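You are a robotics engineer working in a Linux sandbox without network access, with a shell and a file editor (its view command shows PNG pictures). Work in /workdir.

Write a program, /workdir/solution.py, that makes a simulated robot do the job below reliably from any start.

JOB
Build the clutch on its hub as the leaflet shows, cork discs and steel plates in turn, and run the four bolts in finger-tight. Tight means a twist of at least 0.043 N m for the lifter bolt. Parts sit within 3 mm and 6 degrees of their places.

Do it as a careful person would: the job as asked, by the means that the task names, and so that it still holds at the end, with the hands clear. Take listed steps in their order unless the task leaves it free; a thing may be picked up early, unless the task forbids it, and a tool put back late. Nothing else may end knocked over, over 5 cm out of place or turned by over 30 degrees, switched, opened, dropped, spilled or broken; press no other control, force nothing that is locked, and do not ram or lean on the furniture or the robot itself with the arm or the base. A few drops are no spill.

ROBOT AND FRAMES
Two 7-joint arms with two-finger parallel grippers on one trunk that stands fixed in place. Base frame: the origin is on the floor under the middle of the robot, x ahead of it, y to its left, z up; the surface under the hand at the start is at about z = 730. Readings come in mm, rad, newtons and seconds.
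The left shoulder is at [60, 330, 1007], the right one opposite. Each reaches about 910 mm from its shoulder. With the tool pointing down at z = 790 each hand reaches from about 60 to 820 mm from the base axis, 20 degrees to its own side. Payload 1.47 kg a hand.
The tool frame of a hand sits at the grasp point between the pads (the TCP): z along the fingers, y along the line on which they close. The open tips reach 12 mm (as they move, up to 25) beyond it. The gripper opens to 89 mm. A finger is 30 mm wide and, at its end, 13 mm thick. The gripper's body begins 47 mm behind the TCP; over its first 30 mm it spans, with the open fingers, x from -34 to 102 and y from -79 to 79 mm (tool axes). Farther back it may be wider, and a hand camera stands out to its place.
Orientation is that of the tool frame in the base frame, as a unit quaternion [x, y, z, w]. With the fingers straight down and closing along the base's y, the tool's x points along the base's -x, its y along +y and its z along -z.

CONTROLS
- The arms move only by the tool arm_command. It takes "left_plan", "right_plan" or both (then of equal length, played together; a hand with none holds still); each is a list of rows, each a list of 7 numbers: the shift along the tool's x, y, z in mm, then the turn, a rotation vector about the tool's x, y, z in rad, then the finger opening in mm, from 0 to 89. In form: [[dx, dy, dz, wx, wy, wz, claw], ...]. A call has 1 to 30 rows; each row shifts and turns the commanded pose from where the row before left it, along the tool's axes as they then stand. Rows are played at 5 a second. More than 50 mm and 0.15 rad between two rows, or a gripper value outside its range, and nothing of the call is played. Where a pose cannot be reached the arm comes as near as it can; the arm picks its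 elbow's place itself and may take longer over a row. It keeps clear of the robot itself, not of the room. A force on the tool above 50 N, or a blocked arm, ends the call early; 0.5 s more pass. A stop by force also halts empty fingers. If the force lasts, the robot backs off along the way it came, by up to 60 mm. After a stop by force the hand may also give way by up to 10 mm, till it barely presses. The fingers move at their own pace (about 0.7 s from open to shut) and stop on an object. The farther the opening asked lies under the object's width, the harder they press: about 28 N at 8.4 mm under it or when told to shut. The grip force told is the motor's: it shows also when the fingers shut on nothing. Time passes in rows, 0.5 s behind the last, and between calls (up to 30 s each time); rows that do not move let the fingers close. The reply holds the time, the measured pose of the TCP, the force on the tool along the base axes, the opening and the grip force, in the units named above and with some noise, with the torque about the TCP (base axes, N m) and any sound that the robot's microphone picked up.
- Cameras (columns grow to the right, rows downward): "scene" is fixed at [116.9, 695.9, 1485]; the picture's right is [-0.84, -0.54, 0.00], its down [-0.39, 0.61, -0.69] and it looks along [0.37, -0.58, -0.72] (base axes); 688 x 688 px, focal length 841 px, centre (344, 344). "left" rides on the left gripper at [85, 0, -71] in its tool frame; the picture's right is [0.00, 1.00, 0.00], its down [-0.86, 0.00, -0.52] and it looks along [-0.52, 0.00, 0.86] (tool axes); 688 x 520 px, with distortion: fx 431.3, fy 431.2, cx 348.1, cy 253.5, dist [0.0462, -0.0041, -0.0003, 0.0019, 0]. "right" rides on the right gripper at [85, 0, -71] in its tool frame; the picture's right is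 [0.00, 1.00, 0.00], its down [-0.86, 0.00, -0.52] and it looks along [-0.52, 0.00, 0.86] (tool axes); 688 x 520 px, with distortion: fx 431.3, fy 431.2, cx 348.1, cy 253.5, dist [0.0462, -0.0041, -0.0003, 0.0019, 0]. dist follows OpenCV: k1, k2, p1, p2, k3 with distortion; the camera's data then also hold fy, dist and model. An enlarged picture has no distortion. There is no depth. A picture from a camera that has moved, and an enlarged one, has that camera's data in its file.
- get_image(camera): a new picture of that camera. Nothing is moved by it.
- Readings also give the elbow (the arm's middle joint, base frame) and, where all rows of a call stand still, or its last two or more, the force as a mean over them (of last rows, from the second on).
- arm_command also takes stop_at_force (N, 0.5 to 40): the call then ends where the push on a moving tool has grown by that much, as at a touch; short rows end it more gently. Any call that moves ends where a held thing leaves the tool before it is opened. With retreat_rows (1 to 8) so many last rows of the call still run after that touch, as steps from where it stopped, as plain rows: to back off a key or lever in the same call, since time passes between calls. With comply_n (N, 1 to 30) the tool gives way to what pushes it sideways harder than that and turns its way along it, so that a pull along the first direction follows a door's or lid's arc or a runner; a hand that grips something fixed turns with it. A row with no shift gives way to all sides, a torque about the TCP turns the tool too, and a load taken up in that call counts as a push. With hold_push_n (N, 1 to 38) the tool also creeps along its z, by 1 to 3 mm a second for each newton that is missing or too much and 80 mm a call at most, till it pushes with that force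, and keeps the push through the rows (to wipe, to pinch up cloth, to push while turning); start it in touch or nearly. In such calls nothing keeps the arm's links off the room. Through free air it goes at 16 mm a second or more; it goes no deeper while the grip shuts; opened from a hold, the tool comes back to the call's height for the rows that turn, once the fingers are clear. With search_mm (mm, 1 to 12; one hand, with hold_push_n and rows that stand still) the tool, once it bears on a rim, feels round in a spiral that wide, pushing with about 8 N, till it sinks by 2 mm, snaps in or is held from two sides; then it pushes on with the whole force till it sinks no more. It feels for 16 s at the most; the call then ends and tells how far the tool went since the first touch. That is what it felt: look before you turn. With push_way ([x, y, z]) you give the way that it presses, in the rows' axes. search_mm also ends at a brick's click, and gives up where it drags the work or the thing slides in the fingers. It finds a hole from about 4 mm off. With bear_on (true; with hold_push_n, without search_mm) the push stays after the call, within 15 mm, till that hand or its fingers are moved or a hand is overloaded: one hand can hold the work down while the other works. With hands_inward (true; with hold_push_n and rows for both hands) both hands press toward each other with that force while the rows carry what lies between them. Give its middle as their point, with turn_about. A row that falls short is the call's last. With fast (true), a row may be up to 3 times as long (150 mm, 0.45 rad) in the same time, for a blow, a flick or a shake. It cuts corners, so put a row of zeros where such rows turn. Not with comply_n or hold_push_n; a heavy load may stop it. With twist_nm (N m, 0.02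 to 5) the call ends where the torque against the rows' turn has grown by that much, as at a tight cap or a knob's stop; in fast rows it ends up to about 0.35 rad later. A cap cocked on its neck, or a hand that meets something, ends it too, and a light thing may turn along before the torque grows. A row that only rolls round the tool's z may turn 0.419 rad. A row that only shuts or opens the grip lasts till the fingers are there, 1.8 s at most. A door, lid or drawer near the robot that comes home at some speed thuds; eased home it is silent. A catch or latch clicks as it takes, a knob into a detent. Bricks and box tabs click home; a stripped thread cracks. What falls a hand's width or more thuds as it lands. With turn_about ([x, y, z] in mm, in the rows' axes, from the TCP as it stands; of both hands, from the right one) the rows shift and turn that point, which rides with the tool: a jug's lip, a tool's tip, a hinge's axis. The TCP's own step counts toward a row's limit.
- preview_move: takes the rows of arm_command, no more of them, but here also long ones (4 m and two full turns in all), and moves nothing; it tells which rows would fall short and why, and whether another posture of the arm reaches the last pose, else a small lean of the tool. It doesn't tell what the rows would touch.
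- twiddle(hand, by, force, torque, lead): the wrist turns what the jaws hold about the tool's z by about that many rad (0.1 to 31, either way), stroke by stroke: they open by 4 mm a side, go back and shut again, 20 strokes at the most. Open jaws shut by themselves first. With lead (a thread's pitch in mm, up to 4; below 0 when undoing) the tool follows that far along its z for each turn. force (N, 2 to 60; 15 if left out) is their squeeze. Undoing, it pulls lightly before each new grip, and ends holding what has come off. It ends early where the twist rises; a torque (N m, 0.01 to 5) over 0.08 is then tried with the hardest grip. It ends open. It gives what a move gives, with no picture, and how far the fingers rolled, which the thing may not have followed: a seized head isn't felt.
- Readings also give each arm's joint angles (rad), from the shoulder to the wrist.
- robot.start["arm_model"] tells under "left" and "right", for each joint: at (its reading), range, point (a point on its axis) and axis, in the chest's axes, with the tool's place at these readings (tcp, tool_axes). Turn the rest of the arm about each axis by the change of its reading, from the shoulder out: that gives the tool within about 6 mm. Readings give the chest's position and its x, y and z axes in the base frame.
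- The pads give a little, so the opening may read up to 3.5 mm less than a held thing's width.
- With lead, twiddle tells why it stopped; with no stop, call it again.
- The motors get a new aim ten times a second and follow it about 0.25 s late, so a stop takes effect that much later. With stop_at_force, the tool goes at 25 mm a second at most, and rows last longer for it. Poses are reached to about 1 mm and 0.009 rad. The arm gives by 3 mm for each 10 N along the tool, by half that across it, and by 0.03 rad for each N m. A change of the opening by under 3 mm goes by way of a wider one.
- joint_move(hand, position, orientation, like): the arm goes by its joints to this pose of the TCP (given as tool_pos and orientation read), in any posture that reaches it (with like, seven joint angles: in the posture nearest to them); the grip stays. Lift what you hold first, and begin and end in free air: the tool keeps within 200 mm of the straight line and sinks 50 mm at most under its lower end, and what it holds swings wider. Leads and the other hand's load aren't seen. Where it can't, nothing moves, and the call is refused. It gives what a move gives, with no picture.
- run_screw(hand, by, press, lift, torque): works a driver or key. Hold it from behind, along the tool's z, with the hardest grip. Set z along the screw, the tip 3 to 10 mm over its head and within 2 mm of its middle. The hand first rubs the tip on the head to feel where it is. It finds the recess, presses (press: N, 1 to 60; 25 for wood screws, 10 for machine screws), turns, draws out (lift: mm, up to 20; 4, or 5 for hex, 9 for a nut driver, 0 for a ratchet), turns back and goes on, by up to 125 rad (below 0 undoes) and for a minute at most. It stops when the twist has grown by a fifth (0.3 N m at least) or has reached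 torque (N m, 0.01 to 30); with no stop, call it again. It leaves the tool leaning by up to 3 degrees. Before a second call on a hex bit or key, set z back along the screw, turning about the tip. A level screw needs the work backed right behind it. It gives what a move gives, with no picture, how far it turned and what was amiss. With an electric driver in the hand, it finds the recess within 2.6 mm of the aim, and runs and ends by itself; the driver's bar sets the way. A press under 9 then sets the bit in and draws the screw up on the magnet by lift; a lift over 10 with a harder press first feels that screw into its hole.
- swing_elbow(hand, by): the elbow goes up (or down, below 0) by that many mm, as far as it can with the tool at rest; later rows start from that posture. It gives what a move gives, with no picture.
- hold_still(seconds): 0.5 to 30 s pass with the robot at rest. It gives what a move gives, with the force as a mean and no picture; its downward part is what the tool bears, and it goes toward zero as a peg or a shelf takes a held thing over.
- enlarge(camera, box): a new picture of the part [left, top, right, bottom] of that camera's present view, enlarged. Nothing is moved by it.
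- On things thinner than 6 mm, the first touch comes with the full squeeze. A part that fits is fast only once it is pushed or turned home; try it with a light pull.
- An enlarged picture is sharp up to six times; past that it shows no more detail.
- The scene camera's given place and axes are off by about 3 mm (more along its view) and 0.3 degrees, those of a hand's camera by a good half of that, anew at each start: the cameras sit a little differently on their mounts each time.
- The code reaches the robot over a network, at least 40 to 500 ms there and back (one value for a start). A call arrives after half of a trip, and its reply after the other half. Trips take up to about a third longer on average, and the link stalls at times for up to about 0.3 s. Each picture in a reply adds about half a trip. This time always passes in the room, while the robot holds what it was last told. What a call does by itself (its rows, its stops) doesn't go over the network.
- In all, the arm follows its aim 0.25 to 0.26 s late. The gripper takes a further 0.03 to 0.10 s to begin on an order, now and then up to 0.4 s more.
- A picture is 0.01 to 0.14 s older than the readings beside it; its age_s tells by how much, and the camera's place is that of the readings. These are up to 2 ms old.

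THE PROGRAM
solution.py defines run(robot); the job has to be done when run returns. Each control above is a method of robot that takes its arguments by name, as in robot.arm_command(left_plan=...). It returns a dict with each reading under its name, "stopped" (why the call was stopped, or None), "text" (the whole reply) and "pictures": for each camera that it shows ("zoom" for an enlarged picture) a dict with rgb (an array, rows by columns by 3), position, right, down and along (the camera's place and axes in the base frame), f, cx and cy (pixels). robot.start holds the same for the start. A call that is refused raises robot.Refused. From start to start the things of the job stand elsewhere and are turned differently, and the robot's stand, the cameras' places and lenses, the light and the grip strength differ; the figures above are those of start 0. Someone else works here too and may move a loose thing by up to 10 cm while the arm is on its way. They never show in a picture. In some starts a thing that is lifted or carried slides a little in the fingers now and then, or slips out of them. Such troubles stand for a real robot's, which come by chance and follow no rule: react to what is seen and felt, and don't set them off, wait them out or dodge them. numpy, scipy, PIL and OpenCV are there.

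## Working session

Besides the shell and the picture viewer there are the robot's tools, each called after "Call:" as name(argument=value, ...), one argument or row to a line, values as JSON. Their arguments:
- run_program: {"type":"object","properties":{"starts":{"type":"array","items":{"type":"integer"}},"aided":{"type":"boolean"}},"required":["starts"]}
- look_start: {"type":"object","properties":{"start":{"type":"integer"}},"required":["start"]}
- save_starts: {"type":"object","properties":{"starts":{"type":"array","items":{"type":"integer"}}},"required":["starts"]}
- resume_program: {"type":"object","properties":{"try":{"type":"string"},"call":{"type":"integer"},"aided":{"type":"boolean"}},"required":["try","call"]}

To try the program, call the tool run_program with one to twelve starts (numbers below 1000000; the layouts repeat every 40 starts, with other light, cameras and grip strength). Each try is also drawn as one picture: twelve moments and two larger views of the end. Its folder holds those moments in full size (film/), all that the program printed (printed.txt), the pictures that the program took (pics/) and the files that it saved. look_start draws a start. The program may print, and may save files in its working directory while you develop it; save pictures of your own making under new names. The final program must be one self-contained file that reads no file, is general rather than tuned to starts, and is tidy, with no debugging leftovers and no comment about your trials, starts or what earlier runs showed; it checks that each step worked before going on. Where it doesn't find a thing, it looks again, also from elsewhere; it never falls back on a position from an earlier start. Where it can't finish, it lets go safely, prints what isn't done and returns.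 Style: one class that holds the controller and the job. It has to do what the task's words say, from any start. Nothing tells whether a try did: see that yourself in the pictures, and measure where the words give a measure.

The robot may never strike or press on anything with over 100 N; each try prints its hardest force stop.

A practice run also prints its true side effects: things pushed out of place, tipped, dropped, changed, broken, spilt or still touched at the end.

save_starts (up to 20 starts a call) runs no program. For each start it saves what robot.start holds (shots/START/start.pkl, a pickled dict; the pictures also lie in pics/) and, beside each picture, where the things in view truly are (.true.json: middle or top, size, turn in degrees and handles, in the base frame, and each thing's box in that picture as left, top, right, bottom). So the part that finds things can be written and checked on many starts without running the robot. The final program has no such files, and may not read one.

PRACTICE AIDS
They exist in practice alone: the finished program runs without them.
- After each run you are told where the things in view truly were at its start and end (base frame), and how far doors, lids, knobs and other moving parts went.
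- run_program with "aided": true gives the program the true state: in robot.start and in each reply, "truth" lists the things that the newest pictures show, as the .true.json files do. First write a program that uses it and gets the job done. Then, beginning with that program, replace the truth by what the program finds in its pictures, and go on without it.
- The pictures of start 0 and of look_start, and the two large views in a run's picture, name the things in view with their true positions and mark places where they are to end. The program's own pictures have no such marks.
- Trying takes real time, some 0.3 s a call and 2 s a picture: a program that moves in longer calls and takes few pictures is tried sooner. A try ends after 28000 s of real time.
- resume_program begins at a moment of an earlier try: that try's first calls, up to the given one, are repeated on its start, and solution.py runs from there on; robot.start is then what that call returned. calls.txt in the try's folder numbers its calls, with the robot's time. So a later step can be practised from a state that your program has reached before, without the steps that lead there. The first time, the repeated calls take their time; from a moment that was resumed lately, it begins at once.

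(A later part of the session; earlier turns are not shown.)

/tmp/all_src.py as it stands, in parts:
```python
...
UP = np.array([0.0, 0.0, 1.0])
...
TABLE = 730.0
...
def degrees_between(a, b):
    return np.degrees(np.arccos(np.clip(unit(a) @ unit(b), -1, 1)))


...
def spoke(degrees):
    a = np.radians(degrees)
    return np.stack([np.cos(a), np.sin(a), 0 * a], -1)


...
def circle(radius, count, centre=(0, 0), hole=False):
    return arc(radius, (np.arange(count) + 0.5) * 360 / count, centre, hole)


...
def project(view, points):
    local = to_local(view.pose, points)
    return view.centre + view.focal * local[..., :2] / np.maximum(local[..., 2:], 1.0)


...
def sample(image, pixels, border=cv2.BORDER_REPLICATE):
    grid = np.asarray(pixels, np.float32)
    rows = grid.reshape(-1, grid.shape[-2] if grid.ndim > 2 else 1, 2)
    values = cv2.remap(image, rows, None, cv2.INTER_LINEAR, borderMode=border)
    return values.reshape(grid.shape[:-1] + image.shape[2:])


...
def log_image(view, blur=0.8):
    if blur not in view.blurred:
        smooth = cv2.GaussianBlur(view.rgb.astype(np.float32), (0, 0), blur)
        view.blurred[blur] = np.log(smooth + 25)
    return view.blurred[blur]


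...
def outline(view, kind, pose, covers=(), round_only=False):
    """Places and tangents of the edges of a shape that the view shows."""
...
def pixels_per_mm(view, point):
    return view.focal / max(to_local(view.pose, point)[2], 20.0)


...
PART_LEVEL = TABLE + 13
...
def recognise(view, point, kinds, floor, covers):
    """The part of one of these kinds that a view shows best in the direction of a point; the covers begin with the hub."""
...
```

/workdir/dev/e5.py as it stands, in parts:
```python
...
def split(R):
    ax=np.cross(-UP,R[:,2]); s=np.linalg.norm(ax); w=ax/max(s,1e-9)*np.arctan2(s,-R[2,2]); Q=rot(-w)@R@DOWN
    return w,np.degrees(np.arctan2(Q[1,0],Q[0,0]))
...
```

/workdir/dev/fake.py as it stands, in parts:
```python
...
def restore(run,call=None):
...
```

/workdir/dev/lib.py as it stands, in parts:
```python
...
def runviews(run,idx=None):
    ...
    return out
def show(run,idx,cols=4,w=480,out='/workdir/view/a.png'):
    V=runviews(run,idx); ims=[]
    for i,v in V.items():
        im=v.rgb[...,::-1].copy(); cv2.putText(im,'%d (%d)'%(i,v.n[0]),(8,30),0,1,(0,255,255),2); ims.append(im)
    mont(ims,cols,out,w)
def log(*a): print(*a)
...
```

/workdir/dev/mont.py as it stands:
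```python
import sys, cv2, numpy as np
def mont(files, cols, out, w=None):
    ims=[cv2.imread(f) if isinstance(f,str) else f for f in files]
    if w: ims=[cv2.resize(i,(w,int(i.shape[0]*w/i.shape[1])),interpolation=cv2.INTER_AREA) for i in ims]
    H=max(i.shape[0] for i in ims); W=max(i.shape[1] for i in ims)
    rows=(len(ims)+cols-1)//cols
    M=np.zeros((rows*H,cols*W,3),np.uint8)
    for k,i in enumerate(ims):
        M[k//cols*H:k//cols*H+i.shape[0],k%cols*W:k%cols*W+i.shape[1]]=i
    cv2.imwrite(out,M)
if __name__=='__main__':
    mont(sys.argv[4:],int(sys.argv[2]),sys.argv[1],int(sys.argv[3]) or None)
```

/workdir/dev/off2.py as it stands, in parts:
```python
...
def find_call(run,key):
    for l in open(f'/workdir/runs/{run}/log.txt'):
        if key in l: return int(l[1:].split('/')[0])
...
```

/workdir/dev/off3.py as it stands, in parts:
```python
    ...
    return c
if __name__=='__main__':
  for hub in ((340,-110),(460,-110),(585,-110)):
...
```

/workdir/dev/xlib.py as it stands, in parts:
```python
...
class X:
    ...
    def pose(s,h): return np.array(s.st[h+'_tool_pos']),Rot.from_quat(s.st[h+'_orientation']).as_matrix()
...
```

```bash
cd /workdir; cat src/c_fit.py
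```

```text
# ------------------------------------------------------ pictures and fitting

def make_view(picture):
    """A picture without distortion, with the pose of its camera."""
    u, _, v = np.linalg.svd(np.array([picture["right"], picture["down"], picture["along"]]).T)
    rgb = np.asarray(picture["rgb"])
    return Record(rgb=rgb, pose=(np.array(picture["position"], float), u @ v), focal=picture["f"],
                  centre=np.array([picture["cx"], picture["cy"]]) - 0.5, blurred={},
                  free=np.ones(rgb.shape[:2], np.uint8))


def project(view, points):
    local = to_local(view.pose, points)
    return view.centre + view.focal * local[..., :2] / np.maximum(local[..., 2:], 1.0)


def on_level(view, pixels, z):
    """Where the rays through these pixels meet the height z."""
    flat = (np.asarray(pixels, float) - view.centre) / view.focal
    rays = np.concatenate([flat, np.ones_like(flat[..., :1])], -1) @ view.pose[1].T
    return view.pose[0] + rays * ((z - view.pose[0][2]) / np.minimum(rays[..., 2], -1e-3))[..., None]


def sample(image, pixels, border=cv2.BORDER_REPLICATE):
    grid = np.asarray(pixels, np.float32)
    rows = grid.reshape(-1, grid.shape[-2] if grid.ndim > 2 else 1, 2)
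    values = cv2.remap(image, rows, None, cv2.INTER_LINEAR, borderMode=border)
    return values.reshape(grid.shape[:-1] + image.shape[2:])


def in_sight(view, points):
    """Which points fall inside the picture and beside the fingers."""
    return sample(view.free, project(view, points), cv2.BORDER_CONSTANT) > 0


def log_image(view, blur=0.8):
    if blur not in view.blurred:
        smooth = cv2.GaussianBlur(view.rgb.astype(np.float32), (0, 0), blur)
        view.blurred[blur] = np.log(smooth + 25)
    return view.blurred[blur]


def behind_tubes(points, eye, tubes, skin=0.3):
    """Which points the tubes hide from the eye; a negative skin fattens the tubes."""
    way = eye - points
    x, y, inner, outer, bottom, top = tubes.T[..., None]
    rise = np.where(abs(way[:, 2]) < 1e-6, 1e-6, way[:, 2])
    ends = np.clip((np.array([bottom + skin, top - skin]) - points[:, 2]) / rise, 0, 1)
    first, last = ends.min(0), ends.max(0)
    start, flat = points[:, 0] - x + 1j * (points[:, 1] - y), way[:, 0] + 1j * way[:, 1] + 1e-6
    near, *far = (abs(start + t * flat) for t in (np.clip(-(start / flat).real, first, last), first, last))
    return ((last > first) & (near < outer - skin) & (np.maximum(*far) > inner + skin)).any(0)


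def behind_things(points, view, things, skin=-0.8):
    hidden, centre = np.zeros(len(points), bool), points.mean(0)
    sight, size = unit(view.pose[0] - centre), norm(points - centre).max()
    for thing in things:
        model, offset = SHAPES[thing.kind], thing.pose[0] - centre
        if norm(offset - sight * (offset @ sight)) < size + np.hypot(model.radius, model.height):
            hidden |= behind_tubes(to_local(thing.pose, points), to_local(thing.pose, view.pose[0]), model.tubes, skin)
    return hidden


def spring_envelope(eye):
    """The outline of a spring at any twist: its end coils and the flanks between them."""
    ends = SHAPES["spring"].edges
    sight, sideways = unit(eye - ends[:, :3]), unit(np.cross(ends[:, 3:6], eye - ends[:, :3]))
    sideways *= WIRE * np.sign(sideways[:, 2:] * ends[:, 9:10] + 1e-9)
    facing = sight[:, 2] * ends[:, 9]
    rims = np.c_[ends[:, :3] + sideways, ends[:, 3:6]][(facing > 0) | ((sight * ends[:, 6:9]).sum(1) > 0)]
    bore = np.c_[ends[:, :3] - sideways, ends[:, 3:6]][facing > 0.45]
    flanks = flank_lines(eye, 0, 0, 7.85, 2, 20) if norm(unit(eye - 11 * UP)[:2]) > 0.3 else rims[:0]
    return np.vstack([rims, bore, flanks])


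def spring_coils(eye):
    """Both sides of a spring's wire, where no other coil hides them."""
    middles, tangents = COIL[2::4], np.gradient(COIL, axis=0)[2::4]
    sideways = WIRE * unit(np.cross(tangents, eye - middles))
    points = np.vstack([middles + sideways, middles - sideways])
    sight = unit(eye - points)
    ahead = sight @ COIL.T - (sight * points).sum(1)[:, None]
    apart = (COIL ** 2).sum(1) - 2 * points @ COIL.T + (points ** 2).sum(1)[:, None] - ahead ** 2
    hidden = ((apart < (0.95 * WIRE) ** 2) & (ahead > 0)).any(1)
    return np.c_[points, np.tile(unit(tangents), (2, 1))][~hidden]


def flank_lines(eye, x, y, radius, bottom, top):
    across = unit(np.cross(UP, eye - [x, y, 0])) * radius
    axis = np.outer(np.arange(bottom, top + 0.1, 1.0 if radius < 4 else 1.5), UP) + [x, y, 0]
    return np.c_[np.vstack([axis - across, axis + across]), np.tile(UP, (2 * len(axis), 1))]


def outline(view, kind, pose, covers=(), round_only=False):
    """Places and tangents of the edges of a shape that the view shows."""
    model = SHAPES[kind]
    eye = to_local(pose, view.pose[0])
    if kind == "spring":
        edges = spring_envelope(eye) if round_only else spring_coils(eye)
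    else:
        edges = model.edges[model.edges[:, 10] > 0] if round_only else model.edges
        sight = unit(eye - edges[:, :3])
        edges = edges[(sight[:, 2] * edges[:, 9] > 0) | ((sight * edges[:, 6:9]).sum(1) > 0.1), :6]
        edges = np.vstack([edges] + [flank_lines(eye, *flank) for flank in model.flanks
                                     if abs(unit(eye - [*flank[:2], flank[4]])[2]) < 0.96])
        edges = edges[~behind_tubes(edges[:, :3], eye, model.tubes)]
    points, tangents = to_world(pose, edges[:, :3]), edges[:, 3:] @ pose[1].T
    if not len(points):
        return points, tangents
    seen = in_sight(view, points) & ~behind_things(points, view, covers)
    return points[seen], tangents[seen]


def edge_frames(view, points, tangents, origin):
    """Pixels, their normals, and how far each moves along its normal as the pose changes."""
    pixels = project(view, points)
    along = unit(project(view, points + 0.1 * tangents) - pixels)
    normals = np.c_[along[:, 1], -along[:, 0]]
    depth = to_local(view.pose, points)[:, 2:]
    slope = np.c_[view.focal * normals, -((pixels - view.centre) * normals).sum(1)] / depth
    slope = slope @ view.pose[1].T
    return pixels, normals, np.c_[slope, np.cross(points - origin, slope)]


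def edge_profiles(view, pixels, normals, reach, step):
    """Offsets along the normals, and the contrast found at each."""
    count = int(np.ceil(reach / step)) + 1
    offsets = np.arange(-count, count + 1) * step
    blur = 0.8 if step < 1.1 else 1.6 if step < 2.2 else 3.0
    values = sample(log_image(view, blur), pixels[:, None] + offsets[:, None] * normals[:, None])
    return offsets[1:-1], norm(values[:, 2:] - values[:, :-2]) * (blur + 0.5) / step


def edge_worth(contrast):
    return contrast ** 2 / (contrast ** 2 + 0.15 ** 2)


def nearest_edges(view, pixels, normals, reach):
    """Offset of the best edge near each pixel, and how much it can be trusted."""
    step = max(0.5, reach / 8)
    offsets, contrast = edge_profiles(view, pixels, normals, reach * 1.3, step)
    before, here, after = contrast[:, :-2], contrast[:, 1:-1], contrast[:, 2:]
    peaks = here * (here >= before) * (here >= after)
    best = (np.sqrt(peaks) * np.exp(-(offsets[1:-1] / reach) ** 2)).argmax(1)
    rows = np.arange(len(best))
    before, here, after = before[rows, best], here[rows, best], after[rows, best]
    shift = np.clip(0.5 * (before - after) / (before - 2 * here + after - 1e-6), -0.5, 0.5)
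    return offsets[1 + best] + shift * step, edge_worth(peaks[rows, best])


def moved(pose, change):
    return pose[0] + change[:3], turn(change[3:]) @ pose[1]


def change_between(start, end):
    return np.r_[end[0] - start[0], turn_of(end[1] @ start[1].T)]


def spread(across, upward, tilt, twist):
    """Covariance of a pose from deviations in mm and degrees."""
    return np.diag(np.r_[across, across, upward, np.radians([tilt, tilt, twist])] ** 2)


def pixels_per_mm(view, point):
    return view.focal / max(to_local(view.pose, point)[2], 20.0)


def camera_doubt(view, thing):
    """How far a camera that is not quite where it should be may misplace a thing."""
    error = 0.6 + 0.005 * norm(view.pose[0] - thing.pose[0])
    return spread(error, error, 1.2, 1.2)


def search_pose(view, kind, pose, doubt, covers, round_only):
    """Random search, coarse to fine, for the pose whose edges lie on the most contrast."""
    random = np.random.default_rng(0)
    root = np.linalg.cholesky(doubt)
    for scale in (1.0, 0.4, 0.15):
        points, tangents = outline(view, kind, pose, covers, round_only)
        if len(points) < 12:
            break
        pixels, normals, slopes = edge_frames(view, points, tangents, pose[0])
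        slopes = slopes @ root * scale
        reach = min(3 * norm(slopes).max(), 120)
        if reach < 2.5:
            break
        step = max(0.7, reach / 22)
        offsets, contrast = edge_profiles(view, pixels, normals, reach, step)
        worth = edge_worth(contrast) + 0.25 * np.minimum(contrast, 1)
        worth[:, [0, -1]] = 0
        grid = np.mgrid[-3:3:41j, -3:3:41j].reshape(2, -1).T @ np.linalg.svd(slopes, False)[2][:2]
        trials, rows = np.vstack([grid, random.normal(size=(2000, 6))]), np.arange(len(points))
        for jitter in (0.3, 0.18, 0.1, 0.05, 0):
            columns = np.rint((trials @ slopes.T - offsets[0]) / step).astype(int)
            scores = worth[rows, np.clip(columns, 0, len(offsets) - 1)].mean(1)
            elite = trials[np.argsort(0.004 * (trials ** 2).sum(1) - scores)[:25]]
            trials = np.vstack([elite, np.repeat(elite, 24, 0) + jitter * random.normal(size=(600, 6))])
        pose = moved(pose, root @ elite[0] * scale)
    return pose


def share_met(view, pixels, normals, met):
    """The share of edges that the picture shows running the right way, in the direction where it is least."""
    ways = 1.2 * np.stack([normals, normals[:, ::-1] * [1, -1]], 1)
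    across, along = norm(sample(log_image(view, 1.6), pixels[:, None] + ways)
                         - sample(log_image(view, 1.6), pixels[:, None] - ways)).T
    met = met * np.exp(-(np.arctan2(along, across) / 0.6) ** 4)
    shares = np.linalg.solve(normals.T @ normals + 1e-3 * np.eye(2), normals.T @ (normals * met[:, None]))
    return np.linalg.eigvals(shares).real.min() * min(1, len(met) / 30)


def polish_pose(view, kind, pose, prior, doubt, covers, round_only=False):
    """Robust least squares on the nearest edges; the score is the share of edges that are met."""
    weight = np.linalg.inv(doubt)
    fine = 0.5 + 0.12 * pixels_per_mm(view, pose[0])
    for reach in fine * np.array([3.0, 2.2, 1.6, 1.6]):
        points, tangents = outline(view, kind, pose, covers, round_only)
        if len(points) < 12:
            return Record(kind=kind, pose=pose, doubt=doubt, score=0.0, proof=0.0)
        pixels, normals, slopes = edge_frames(view, points, tangents, pose[0])
        offsets, trust = nearest_edges(view, pixels, normals, reach)
        change, strayed = np.zeros(6), change_between(prior, pose)
        for _ in range(4):
            misses = offsets - slopes @ change
            weights = trust / (1 + (misses / (0.4 * reach)) ** 2) ** 2 / (1.5 * fine) ** 2
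            system = slopes.T @ (slopes * weights[:, None]) + weight
            change = np.linalg.solve(system, slopes.T @ (weights * offsets) - weight @ strayed)
        pose = moved(pose, change)
    met = trust * np.exp(-0.5 * (misses / fine) ** 2)
    return Record(kind=kind, pose=pose, doubt=np.linalg.inv(system), score=met.sum() / max(len(met), 30),
                  proof=share_met(view, pixels + offsets[:, None] * normals, normals, met))


def best_twist(view, kind, pose, covers):
    """The turn about a shape's own axis at which its edges fit best."""
    period = SHAPES[kind].period
    reach = 1 + 0.6 * pixels_per_mm(view, pose[0])
    best = (-1.0, pose)
    for angle in np.arange(24) * period / 24 - period / 2:
        trial = (pose[0], pose[1] @ about_z(angle))
        points, tangents = outline(view, kind, trial, covers)
        if len(points) >= 12:
            offsets, trust = nearest_edges(view, *edge_frames(view, points, tangents, pose[0])[:2], reach)
            score = (trust * np.exp(-(offsets / reach) ** 2)).mean()
            if score > best[0]:
                best = (score, trial)
    return best[1]


def fit(view, kind, pose, doubt, covers=(), any_twist=False):
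    """The thing of this kind that the view shows near a pose."""
    found = search_pose(view, kind, pose, doubt, covers, any_twist)
    if any_twist:
        rough = polish_pose(view, kind, found, pose, doubt, covers, True)
        if rough.score < 0.6 * LIKELY:
            return rough
        twisted = best_twist(view, kind, rough.pose, covers)
        pose = (pose[0], pose[1] @ rough.pose[1].T @ twisted[1])
        found = search_pose(view, kind, twisted, 2 * rough.doubt + spread(0.4, 0.6, 1, 1), covers, False)
    return polish_pose(view, kind, found, pose, doubt, covers)


def convincing(found, extra=0.0):
    """Whether a fit is good enough; a bolt has so few edges that it has to prove more."""
    return found.score > LIKELY + extra and (found.kind != "bolt" or found.proof > 0.3 + extra)
```

```bash
cd /workdir; for s in 83 23 91 88 86 98 89 87 20; do echo "== $s"; awk '/ CLEAR /{p=1} p' runs/063_start$s/log.txt | grep "hint bolt" | cut -c1-130 | head -14; done; cd dev; timeout 100 python3 - <<'EOF'
from lib import *
ims=[]
for run,idx in (('063_start83',[107,108,169]),('063_start23',[105,106,111]),('063_start91',[141,142,190]),('063_start88',[120,121,142])):
    V=runviews(run,idx)
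    for i,v in V.items():
        im=v.rgb[...,::-1].copy(); cv2.putText(im,'%s %d'%(run[-2:],i),(8,30),0,1,(0,255,255),2); ims.append(im)
mont(ims,3,'/workdir/view/a.png',520)
EOF
```

```text
== 83
[122/87]   hint bolt [600.61 -22.87] proof 0.42 bolt [604.61 -34.09 737.33] tilt 71.0 yaw 69.6 sc 0.48
[123/88]   hint bolt [728.    50.67] proof 0.00 bolt [736.69  40.8  743.08] tilt 84.0 yaw 95.6 sc 0.36
[169/107]   hint bolt [462.12 -84.44] proof 0.39 bolt [474.67 -82.77 741.75] tilt 100.9 yaw 0.7 sc 0.51
[170/108]   hint bolt [ 585.   -109.57] proof 0.26 bolt [ 584.38 -110.73  732.1 ] tilt 23.5 yaw 106.0 sc 0.40
[242/169]   hint bolt [ 583.29 -105.06] proof 0.34 bolt [ 589.54 -117.92  735.14] tilt 75.5 yaw 77.2 sc 0.53
[276/198]   hint bolt [ 583.25 -107.75] proof 0.43 bolt [ 591.21 -118.14  736.53] tilt 70.6 yaw 80.2 sc 0.57
== 23
[139/104]   hint bolt [600.96   0.78] proof 0.40 bolt [590.23 -12.5  736.33] tilt 74.5 yaw 102.1 sc 0.58
[190/142]   hint bolt [384.15 -41.12] proof 0.02 bolt [382.86 -52.48 737.91] tilt 0.4 yaw 0.0 sc 0.11
[196/147]   hint bolt [385.54 -49.54] proof 0.11 bolt [392.31 -63.21 741.13] tilt 17.2 yaw -119.6 sc 0.19
[211/160]   hint bolt [600.43   0.71] proof 0.43 bolt [592.41 -10.92 735.96] tilt 69.5 yaw 82.8 sc 0.59
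[239/173]   hint bolt [615.79  22.29] proof 0.44 bolt [604.41  27.62 742.17] tilt 99.8 yaw -140.0 sc 0.55
[260/181]   hint bolt [608.4 -42.4] proof 0.25 bolt [615.22 -56.24 735.69] tilt 75.7 yaw 136.6 sc 0.39
[293/207]   hint bolt [383.05 -41.  ] proof 0.03 bolt [382.91 -56.37 742.28] tilt 21.2 yaw -119.5 sc 0.15
[298/211]   hint bolt [385.43 -49.  ] proof 0.10 bolt [391.18 -60.54 739.82] tilt 18.1 yaw -119.7 sc 0.17
[305/217]   hint bolt [610.7 -44.7] proof 0.38 bolt [616.91 -53.95 736.62] tilt 70.6 yaw 82.1 sc 0.53
[311/222]   hint bolt [608. -43.] proof 0.25 bolt [602.24 -35.06 742.35] tilt 93.1 yaw -156.6 sc 0.35
== 91
[169/106]   hint bolt [ 367.63 -119.79] proof 0.02 bolt [ 373.98 -127.2   738.22] tilt 0.6 yaw 0.0 sc 0.04
[170/107]   hint bolt [ 415.93 -100.  ] proof 0.65 bolt [ 418.9  -108.15  738.84] tilt 13.9 yaw 72.1 sc 0.75
[217/127]   hint bolt [473.77 -77.26] proof 0.45 bolt [485.05 -85.75 738.71] tilt 101.2 yaw -88.2 sc 0.58
[246/141]   hint bolt [538. -66.] proof 0.22 bolt [550.98 -74.52 735.7 ] tilt 78.6 yaw -146.2 sc 0.35
[255/149]   hint bolt [604.45 -21.18] proof 0.43 bolt [588.88 -25.38 743.59] tilt 100.5 yaw 148.1 sc 0.55
[256/150]   hint bolt [538.   -65.75] proof 0.32 bolt [549.91 -72.54 736.54] tilt 70.8 yaw -174.3 sc 0.39
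[283/170]   hint bolt [ 337.4 -100.6] proof 0.04 bolt [ 340.98 -109.87  738.87] tilt 0.9 yaw 0.0 sc 0.10
[291/177]   hint bolt [541.6 -66.4] proof 0.36 bolt [550.65 -71.73 736.75] tilt 70.7 yaw -171.5 sc 0.50
[300/185]   hint bolt [536.78 -65.44] proof 0.40 bolt [549.56 -73.22 735.09] tilt 75.0 yaw -167.9 sc 0.58
[307/191]   hint bolt [538.43 -65.57] proof 0.27 bolt [551.53 -75.3  742.46] tilt 92.5 yaw -115.6 sc 0.37
[317/200]   hint bolt [538. -65.] proof 0.32 bolt [550.02 -72.71 737.02] tilt 71.0 yaw -170.9 sc 0.42
== 88
[170/120]   hint bolt [ 448.19 -112.  ] proof 0.31 bolt [449.75 -94.85 742.65] tilt 90.7 yaw 173.6 sc 0.44
[181/130]   hint bolt [ 448.39 -110.94] proof 0.29 bolt [ 453.79 -104.63  742.65] tilt 91.5 yaw 83.1 sc 0.42
[182/131]   hint bolt [653.71 -40.  ] proof 0.15 bolt [658.27 -35.62 754.05] tilt 179.5 yaw 157.7 sc 0.27
[189/137]   hint bolt [ 447.57 -111.91] proof 0.36 bolt [ 453.1  -104.8   742.53] tilt 102.0 yaw -66.8 sc 0.52
[196/143]   hint bolt [ 447.96 -111.77] proof 0.17 bolt [ 460.39 -112.44  735.88] tilt 88.4 yaw 92.2 sc 0.47
[207/153]   hint bolt [ 448.58 -110.22] proof 0.24 bolt [ 444.02 -120.42  742.59] tilt 91.3 yaw -12.1 sc 0.43
[208/154]   hint bolt [654.67 -33.33] proof 0.13 bolt [659.35 -49.   742.56] tilt 92.0 yaw -149.3 sc 0.32
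== 86
[179/115]   hint bolt [484.77 -43.61] proof 0.05 bolt [484.14 -55.71 740.18] tilt 9.2 yaw -0.1 sc 0.21
[180/116]   hint bolt [528.89 -69.85] proof 0.74 bolt [527.41 -72.55 738.71] tilt 14.8 yaw 18.8 sc 0.81
[203/125]   hint bolt [565.27 -72.98] proof 0.08 bolt [580.32 -78.94 741.55] tilt 72.0 yaw -154.2 sc 0.23
[216/137]   hint bolt [564.83 -75.31] proof 0.11 bolt [579.81 -80.29 741.68] tilt 66.2 yaw 160.6 sc 0.26
[221/141]   hint bolt [550.57 -84.57] proof 0.76 bolt [546.22 -85.07 740.98] tilt 71.0 yaw 13.8 sc 0.82
[246/151]   hint bolt [ 563.08 -108.41] proof 0.47 bolt [ 550.57 -102.47  741.78] tilt 94.4 yaw -128.3 sc 0.58
[281/169]   hint bolt [ 561.03 -118.14] proof 0.60 bolt [ 547.44 -113.63  740.58] tilt 100.4 yaw -141.1 sc 0.71
[311/183]   hint bolt [ 506.67 -347.  ] proof 0.56 bolt [ 505.68 -336.54  736.93] tilt 70.8 yaw -122.7 sc 0.65
== 98
[195/135]   hint bolt [333.13 -89.53] proof 0.02 bolt [ 331.83 -101.31  738.05] tilt 0.3 yaw 0.0 sc 0.12
[200/139]   hint bolt [337. -99.] proof 0.05 bolt [ 339.78 -106.18  736.99] tilt 1.0 yaw 0.0 sc 0.14
[201/140]   hint bolt [ 389. -113.] proof 0.48 bolt [ 388.38 -110.63  739.7 ] tilt 1.1 yaw -17.5 sc 0.76
[237/160]   hint bolt [ 361.78 -118.25] proof 0.02 bolt [ 368.79 -129.82  739.81] tilt 0.5 yaw 0.0 sc 0.05
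[238/161]   hint bolt [421.31 -94.82] proof 0.53 bolt [ 424.29 -111.5   749.65] tilt 108.1 yaw -90.2 sc 0.73
[263/172]   hint bolt [451.83 -94.57] proof 0.44 bolt [ 455.15 -105.26  733.22] tilt 70.9 yaw 133.9 sc 0.52
== 89
[129/92]   hint bolt [376.87 -61.13] proof 0.61 bolt [374.62 -48.23 740.42] tilt 70.6 yaw -49.3 sc 0.69
[184/118]   hint bolt [410.11 -82.91] proof 0.51 bolt [409.58 -67.7  739.89] tilt 70.0 yaw -46.5 sc 0.62
[230/145]   hint bolt [415.47 -86.05] proof 0.69 bolt [421.59 -81.77 740.44] tilt 71.5 yaw -81.4 sc 0.80
[231/146]   hint bolt [384.94 -46.5 ] proof 0.04 bolt [383.8  -55.66 738.  ] tilt 12.3 yaw -0.4 sc 0.20
== 87
[258/161]   hint bolt [ 531.73 -106.43] proof 0.57 bolt [537.21 -87.03 747.51] tilt 99.9 yaw 126.7 sc 0.74
== 20
```

View /workdir/view/a.png

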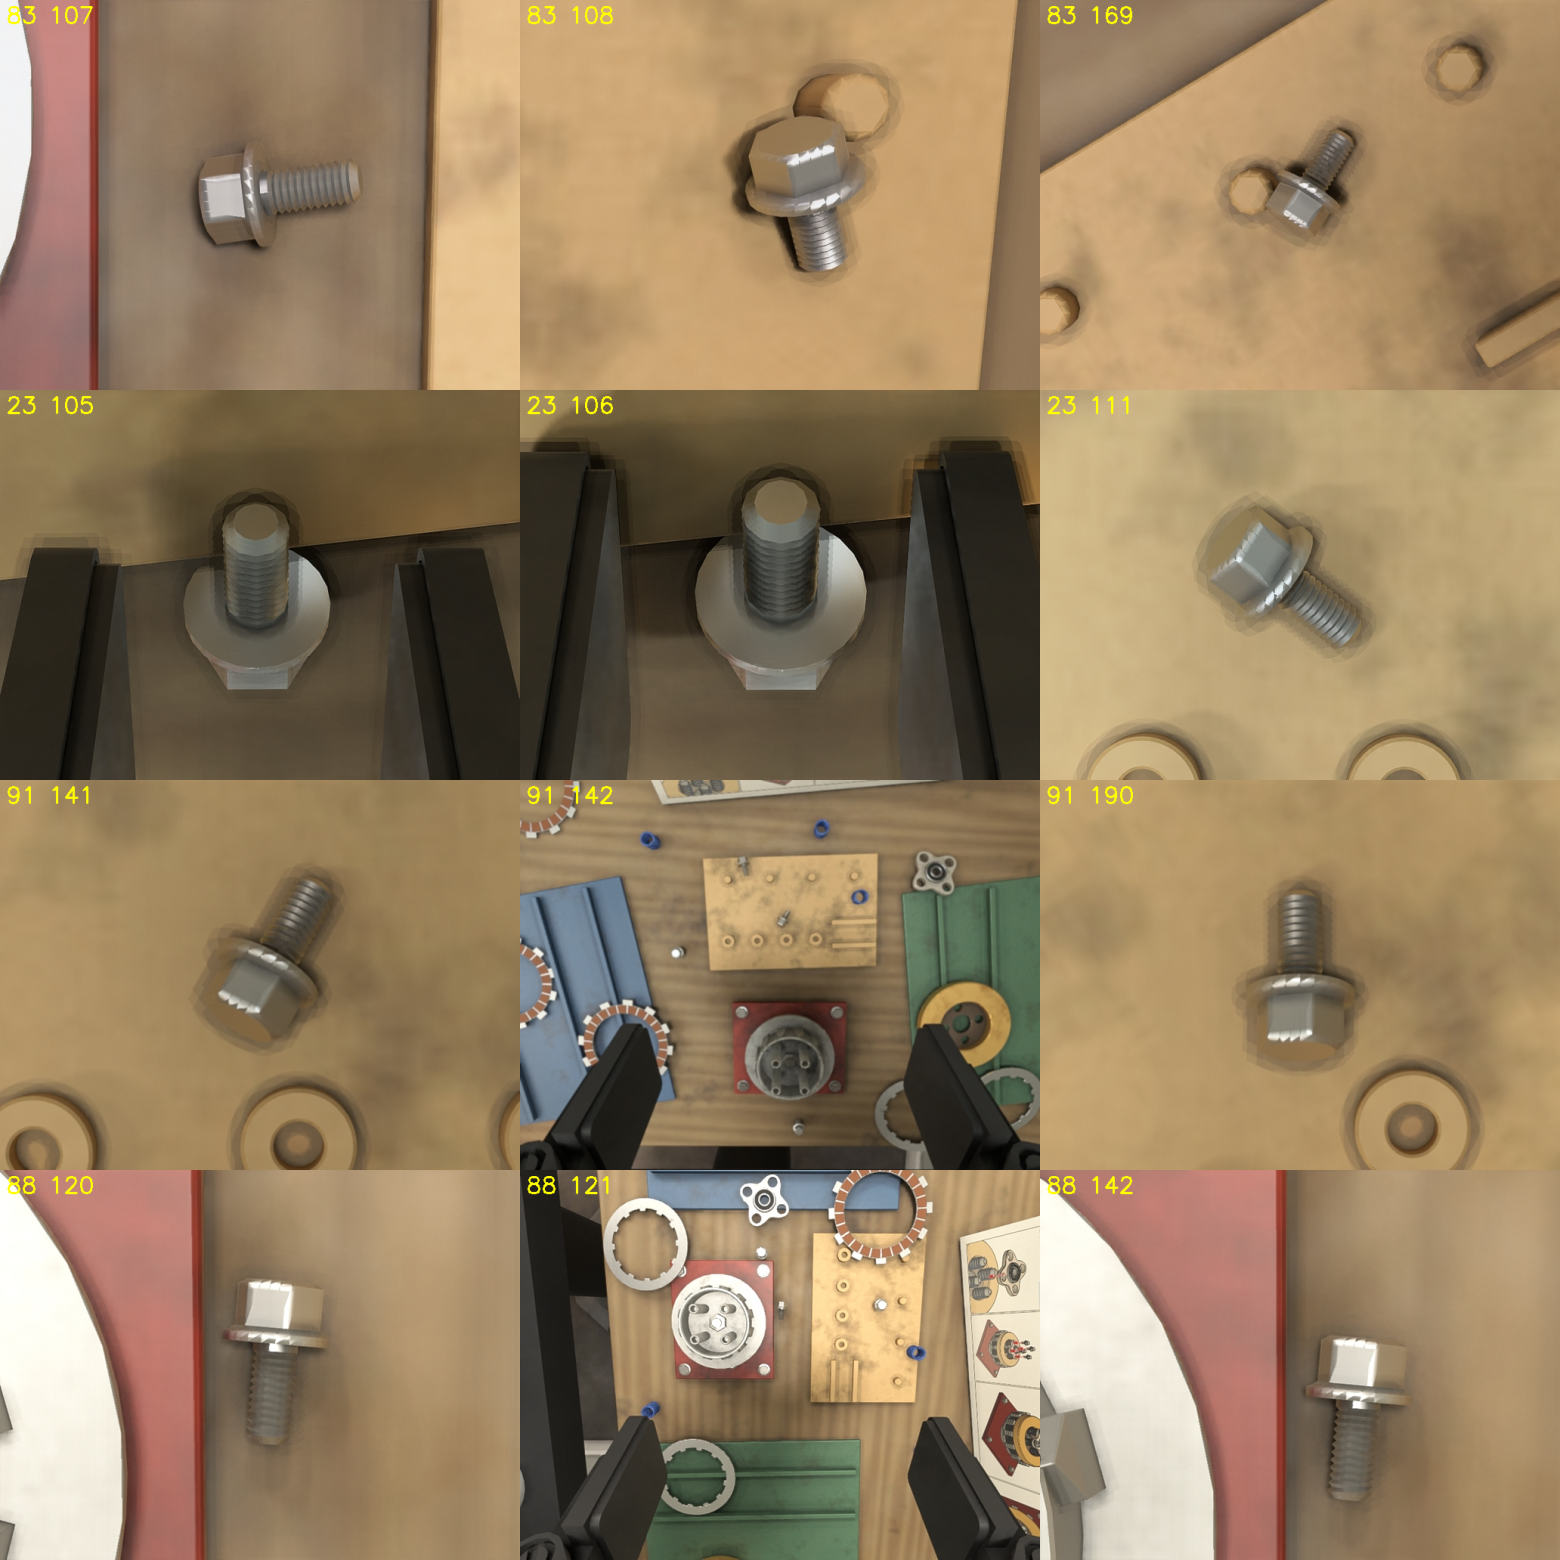

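```bash
cd /workdir/dev; cat > lb.py <<'EOF'
from fake import *
import re
def cases(runs,after='CLEAR'):
    out=[]
    for run in runs:
        on=after is None
        for l in open(f'/workdir/runs/{run}/log.txt'):
            on=on or after in l
            m=re.match(r'\[(\d+)/(\d+)\]   hint bolt \[([^\]]*)\] proof (\S+) bolt \[([^\]]*)\] tilt (\S+) yaw (\S+) sc (\S+)',l)
            if m and on: out.append((run,int(m[1]),int(m[2]),np.r_[np.array(m[3].split(),float),PART_LEVEL],float(m[4]),float(m[6]),float(m[8])))
    return out
def crop(view,things,p,half=17,size=400):
    u=project(view,p); h=half*pixels_per_mm(view,p); sc=size/(2*h)
    M=np.array([[sc,0,size/2-sc*u[0]],[0,sc,size/2-sc*u[1]]]); im=cv2.warpAffine(view.rgb[...,::-1].copy(),M,(size,size),flags=cv2.INTER_CUBIC)
    for t in things:
        P,T=outline(view,t.kind,t.pose)
        for q in project(view,P)@M[:,:2].T+M[:,2]: cv2.circle(im,(int(q[0]*16),int(q[1]*16)),24,(0,255,0),-1,cv2.LINE_AA,4)
    return im
if __name__=='__main__':
    ims=[]
    for run,idx in (('063_start83',[107,108,169]),('063_start23',[104,181,222]),('063_start91',[141,150,191]),('063_start88',[120,130,143])):
        V=runviews(run,idx); C={c[2]:c for c in cases([run])}
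        for i,v in V.items():
            c=restore(run,C[i][1]); p=C[i][3]; t0=time.time()
            f=recognise(v,p,('bolt',),TABLE+3,[c.hub])
            im=crop(v,[f],p); cv2.putText(im,'%s %d s%.2f p%.2f t%.0f %.1fs'%(run[-2:],i,f.score,f.proof,degrees_between(f.pose[1][:,2],UP),time.time()-t0),(4,20),0,.6,(0,255,255),2); ims.append(im)
    mont(ims,4,'/workdir/view/a.png',400)
EOF
timeout 200 python3 lb.py
```

```text
(no output)
```

View /workdir/view/a.png

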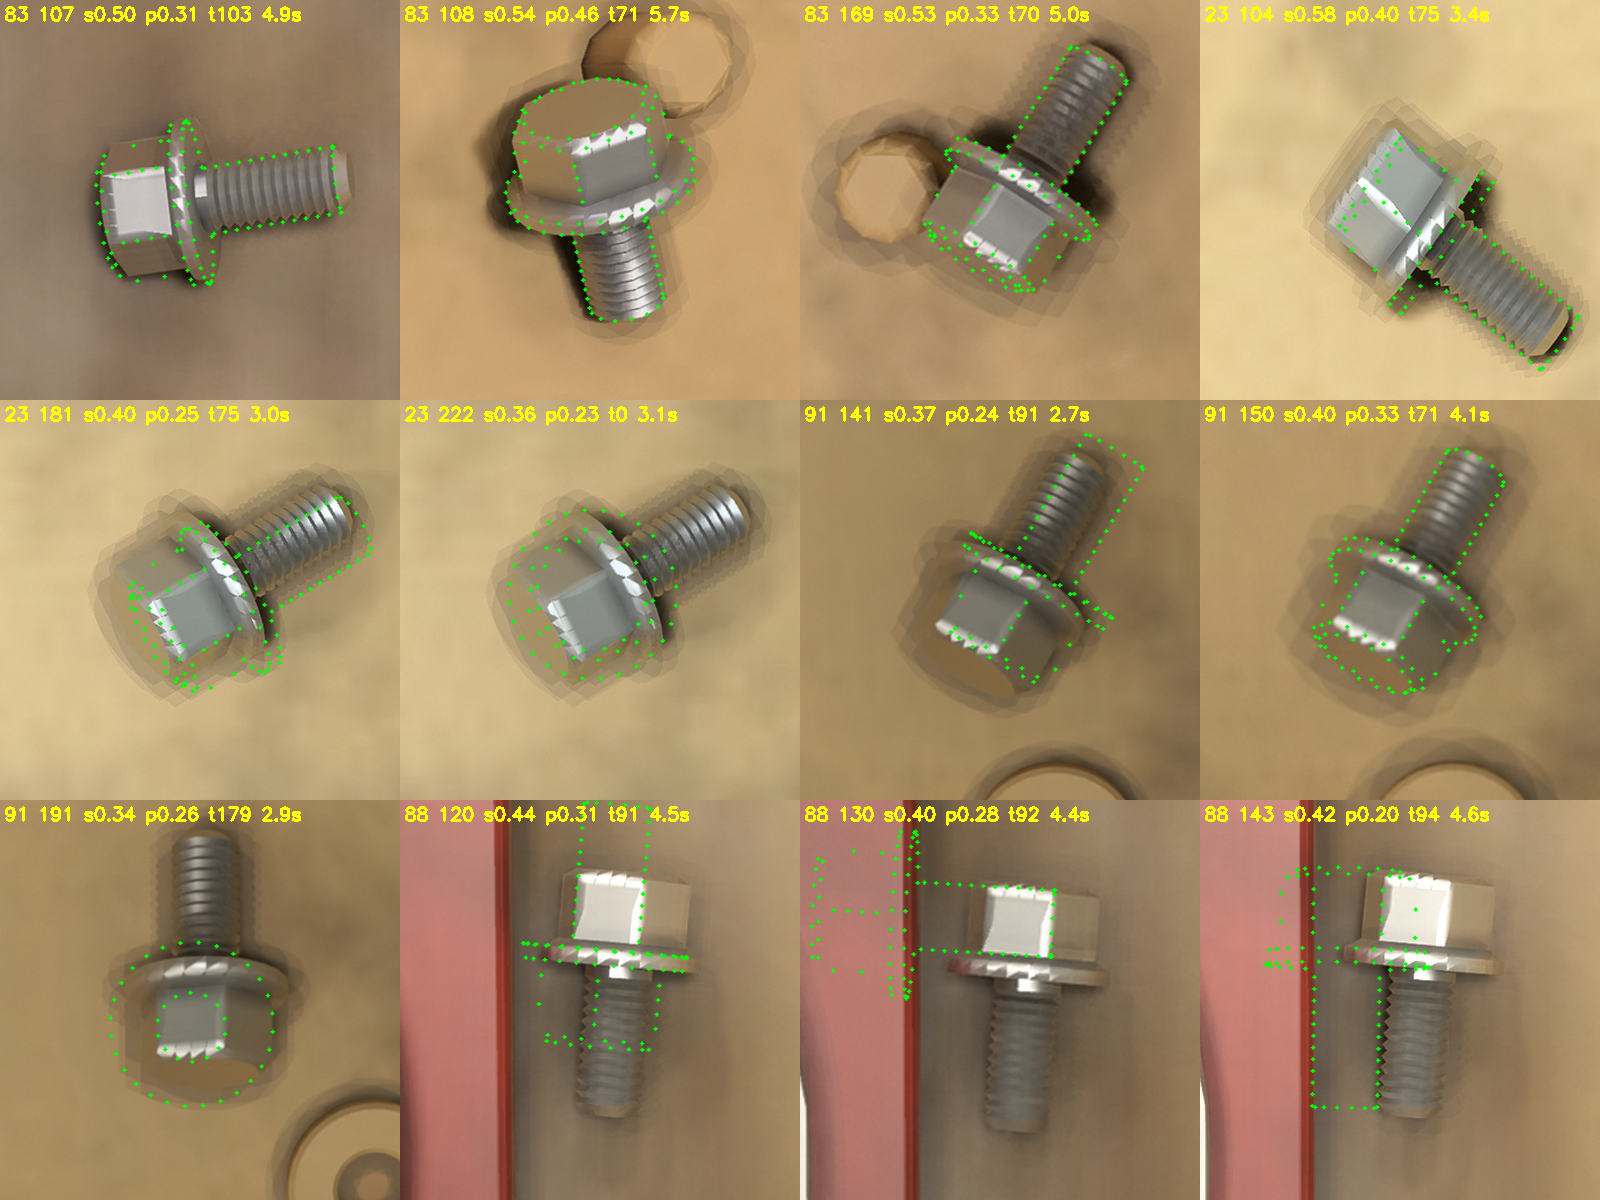

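```bash
cd /workdir/dev; cat > lb2.py <<'EOF'
from lb import *
def stripes_near(view, point, c=0.012):
    patch = np.moveaxis(np.mgrid[-16:16:0.2, -16:16:0.2, :1], 0, -1)[:, :, 0] + point
    light = sample(log_image(view), project(view, patch)).mean(-1)
    dx, dy = np.gradient(light - cv2.GaussianBlur(light, (0, 0), 2))
    slopes = (dx + 1j * dy) ** 2
    slopes /= abs(slopes) + c ** 2
    stripes = cv2.GaussianBlur(slopes.real, (0, 0), 10) + 1j * cv2.GaussianBlur(slopes.imag, (0, 0), 10)
    weight = np.maximum(abs(stripes) - 0.7 * abs(stripes).max(), 0)
    return (patch * weight[..., None]).sum((0, 1)) / weight.sum(), np.angle((stripes * weight).sum(), deg=True) / 2, abs(stripes).max()
if __name__=='__main__':
    runs=[os.path.basename(r) for r in sorted(glob.glob('/workdir/runs/063_*'))]
    C=cases(runs,None); print(len(C)); D=[]
    for run in runs:
        cs=[c for c in C if c[0]==run]; V=runviews(run,[c[2] for c in cs])
        for c in cs: D.append((c,V[c[2]]))
    pickle.dump(D,open('/tmp/boltcases.pk','wb'))
    R=[(stripes_near(v,c[3]),c,v) for c,v in D]; R.sort(key=lambda r:-r[0][2])
    print(np.array([r[0][2] for r in R]))
    ims=[]
    for (p,a,s),c,v in R[:80]:
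        im=crop(v,[],c[3],17,200); u0=project(v,c[3]); sc=200/(34*pixels_per_mm(v,c[3]))
        q=[(project(v,p+k*spoke(a))-u0)*sc+100 for k in (-5,5)]; cv2.line(im,tuple(q[0].astype(int)),tuple(q[1].astype(int)),(0,255,0),1)
        cv2.putText(im,'%s %d %.2f'%(c[0][-2:],c[2],s),(2,12),0,.45,(0,255,255),1); ims.append(im)
    mont(ims,10,'/workdir/view/a.png',200)
EOF
timeout 250 python3 lb2.py
```

```text
169
[0.77 0.75 0.73 0.69 0.68 0.68 0.67 0.67 0.66 0.66 0.65 0.64 0.64 0.64 0.64 0.63 0.62 0.62 0.62 0.61 0.61 0.61 0.61 0.61 0.61 0.61 0.6  0.6  0.59 0.59 0.59 0.59 0.59 0.58 0.58 0.58 0.58 0.57 0.57
 0.57 0.57 0.57 0.57 0.57 0.57 0.57 0.56 0.56 0.56 0.56 0.56 0.56 0.56 0.56 0.55 0.55 0.55 0.54 0.54 0.54 0.53 0.53 0.52 0.52 0.52 0.52 0.52 0.51 0.51 0.51 0.51 0.5  0.5  0.5  0.5  0.49 0.48 0.48
 0.48 0.48 0.48 0.48 0.48 0.48 0.48 0.47 0.47 0.47 0.47 0.47 0.46 0.46 0.46 0.46 0.46 0.45 0.45 0.45 0.45 0.45 0.45 0.45 0.45 0.44 0.43 0.43 0.43 0.43 0.43 0.43 0.42 0.42 0.42 0.42 0.42 0.42 0.41
 0.41 0.4  0.4  0.4  0.4  0.4  0.4  0.39 0.39 0.39 0.39 0.39 0.39 0.39 0.39 0.38 0.38 0.38 0.38 0.38 0.38 0.37 0.37 0.37 0.37 0.37 0.37 0.37 0.36 0.36 0.35 0.35 0.35 0.35 0.35 0.35 0.35 0.34 0.34
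 0.34 0.34 0.33 0.33 0.33 0.33 0.32 0.32 0.31 0.3  0.3  0.3  0.26]
```

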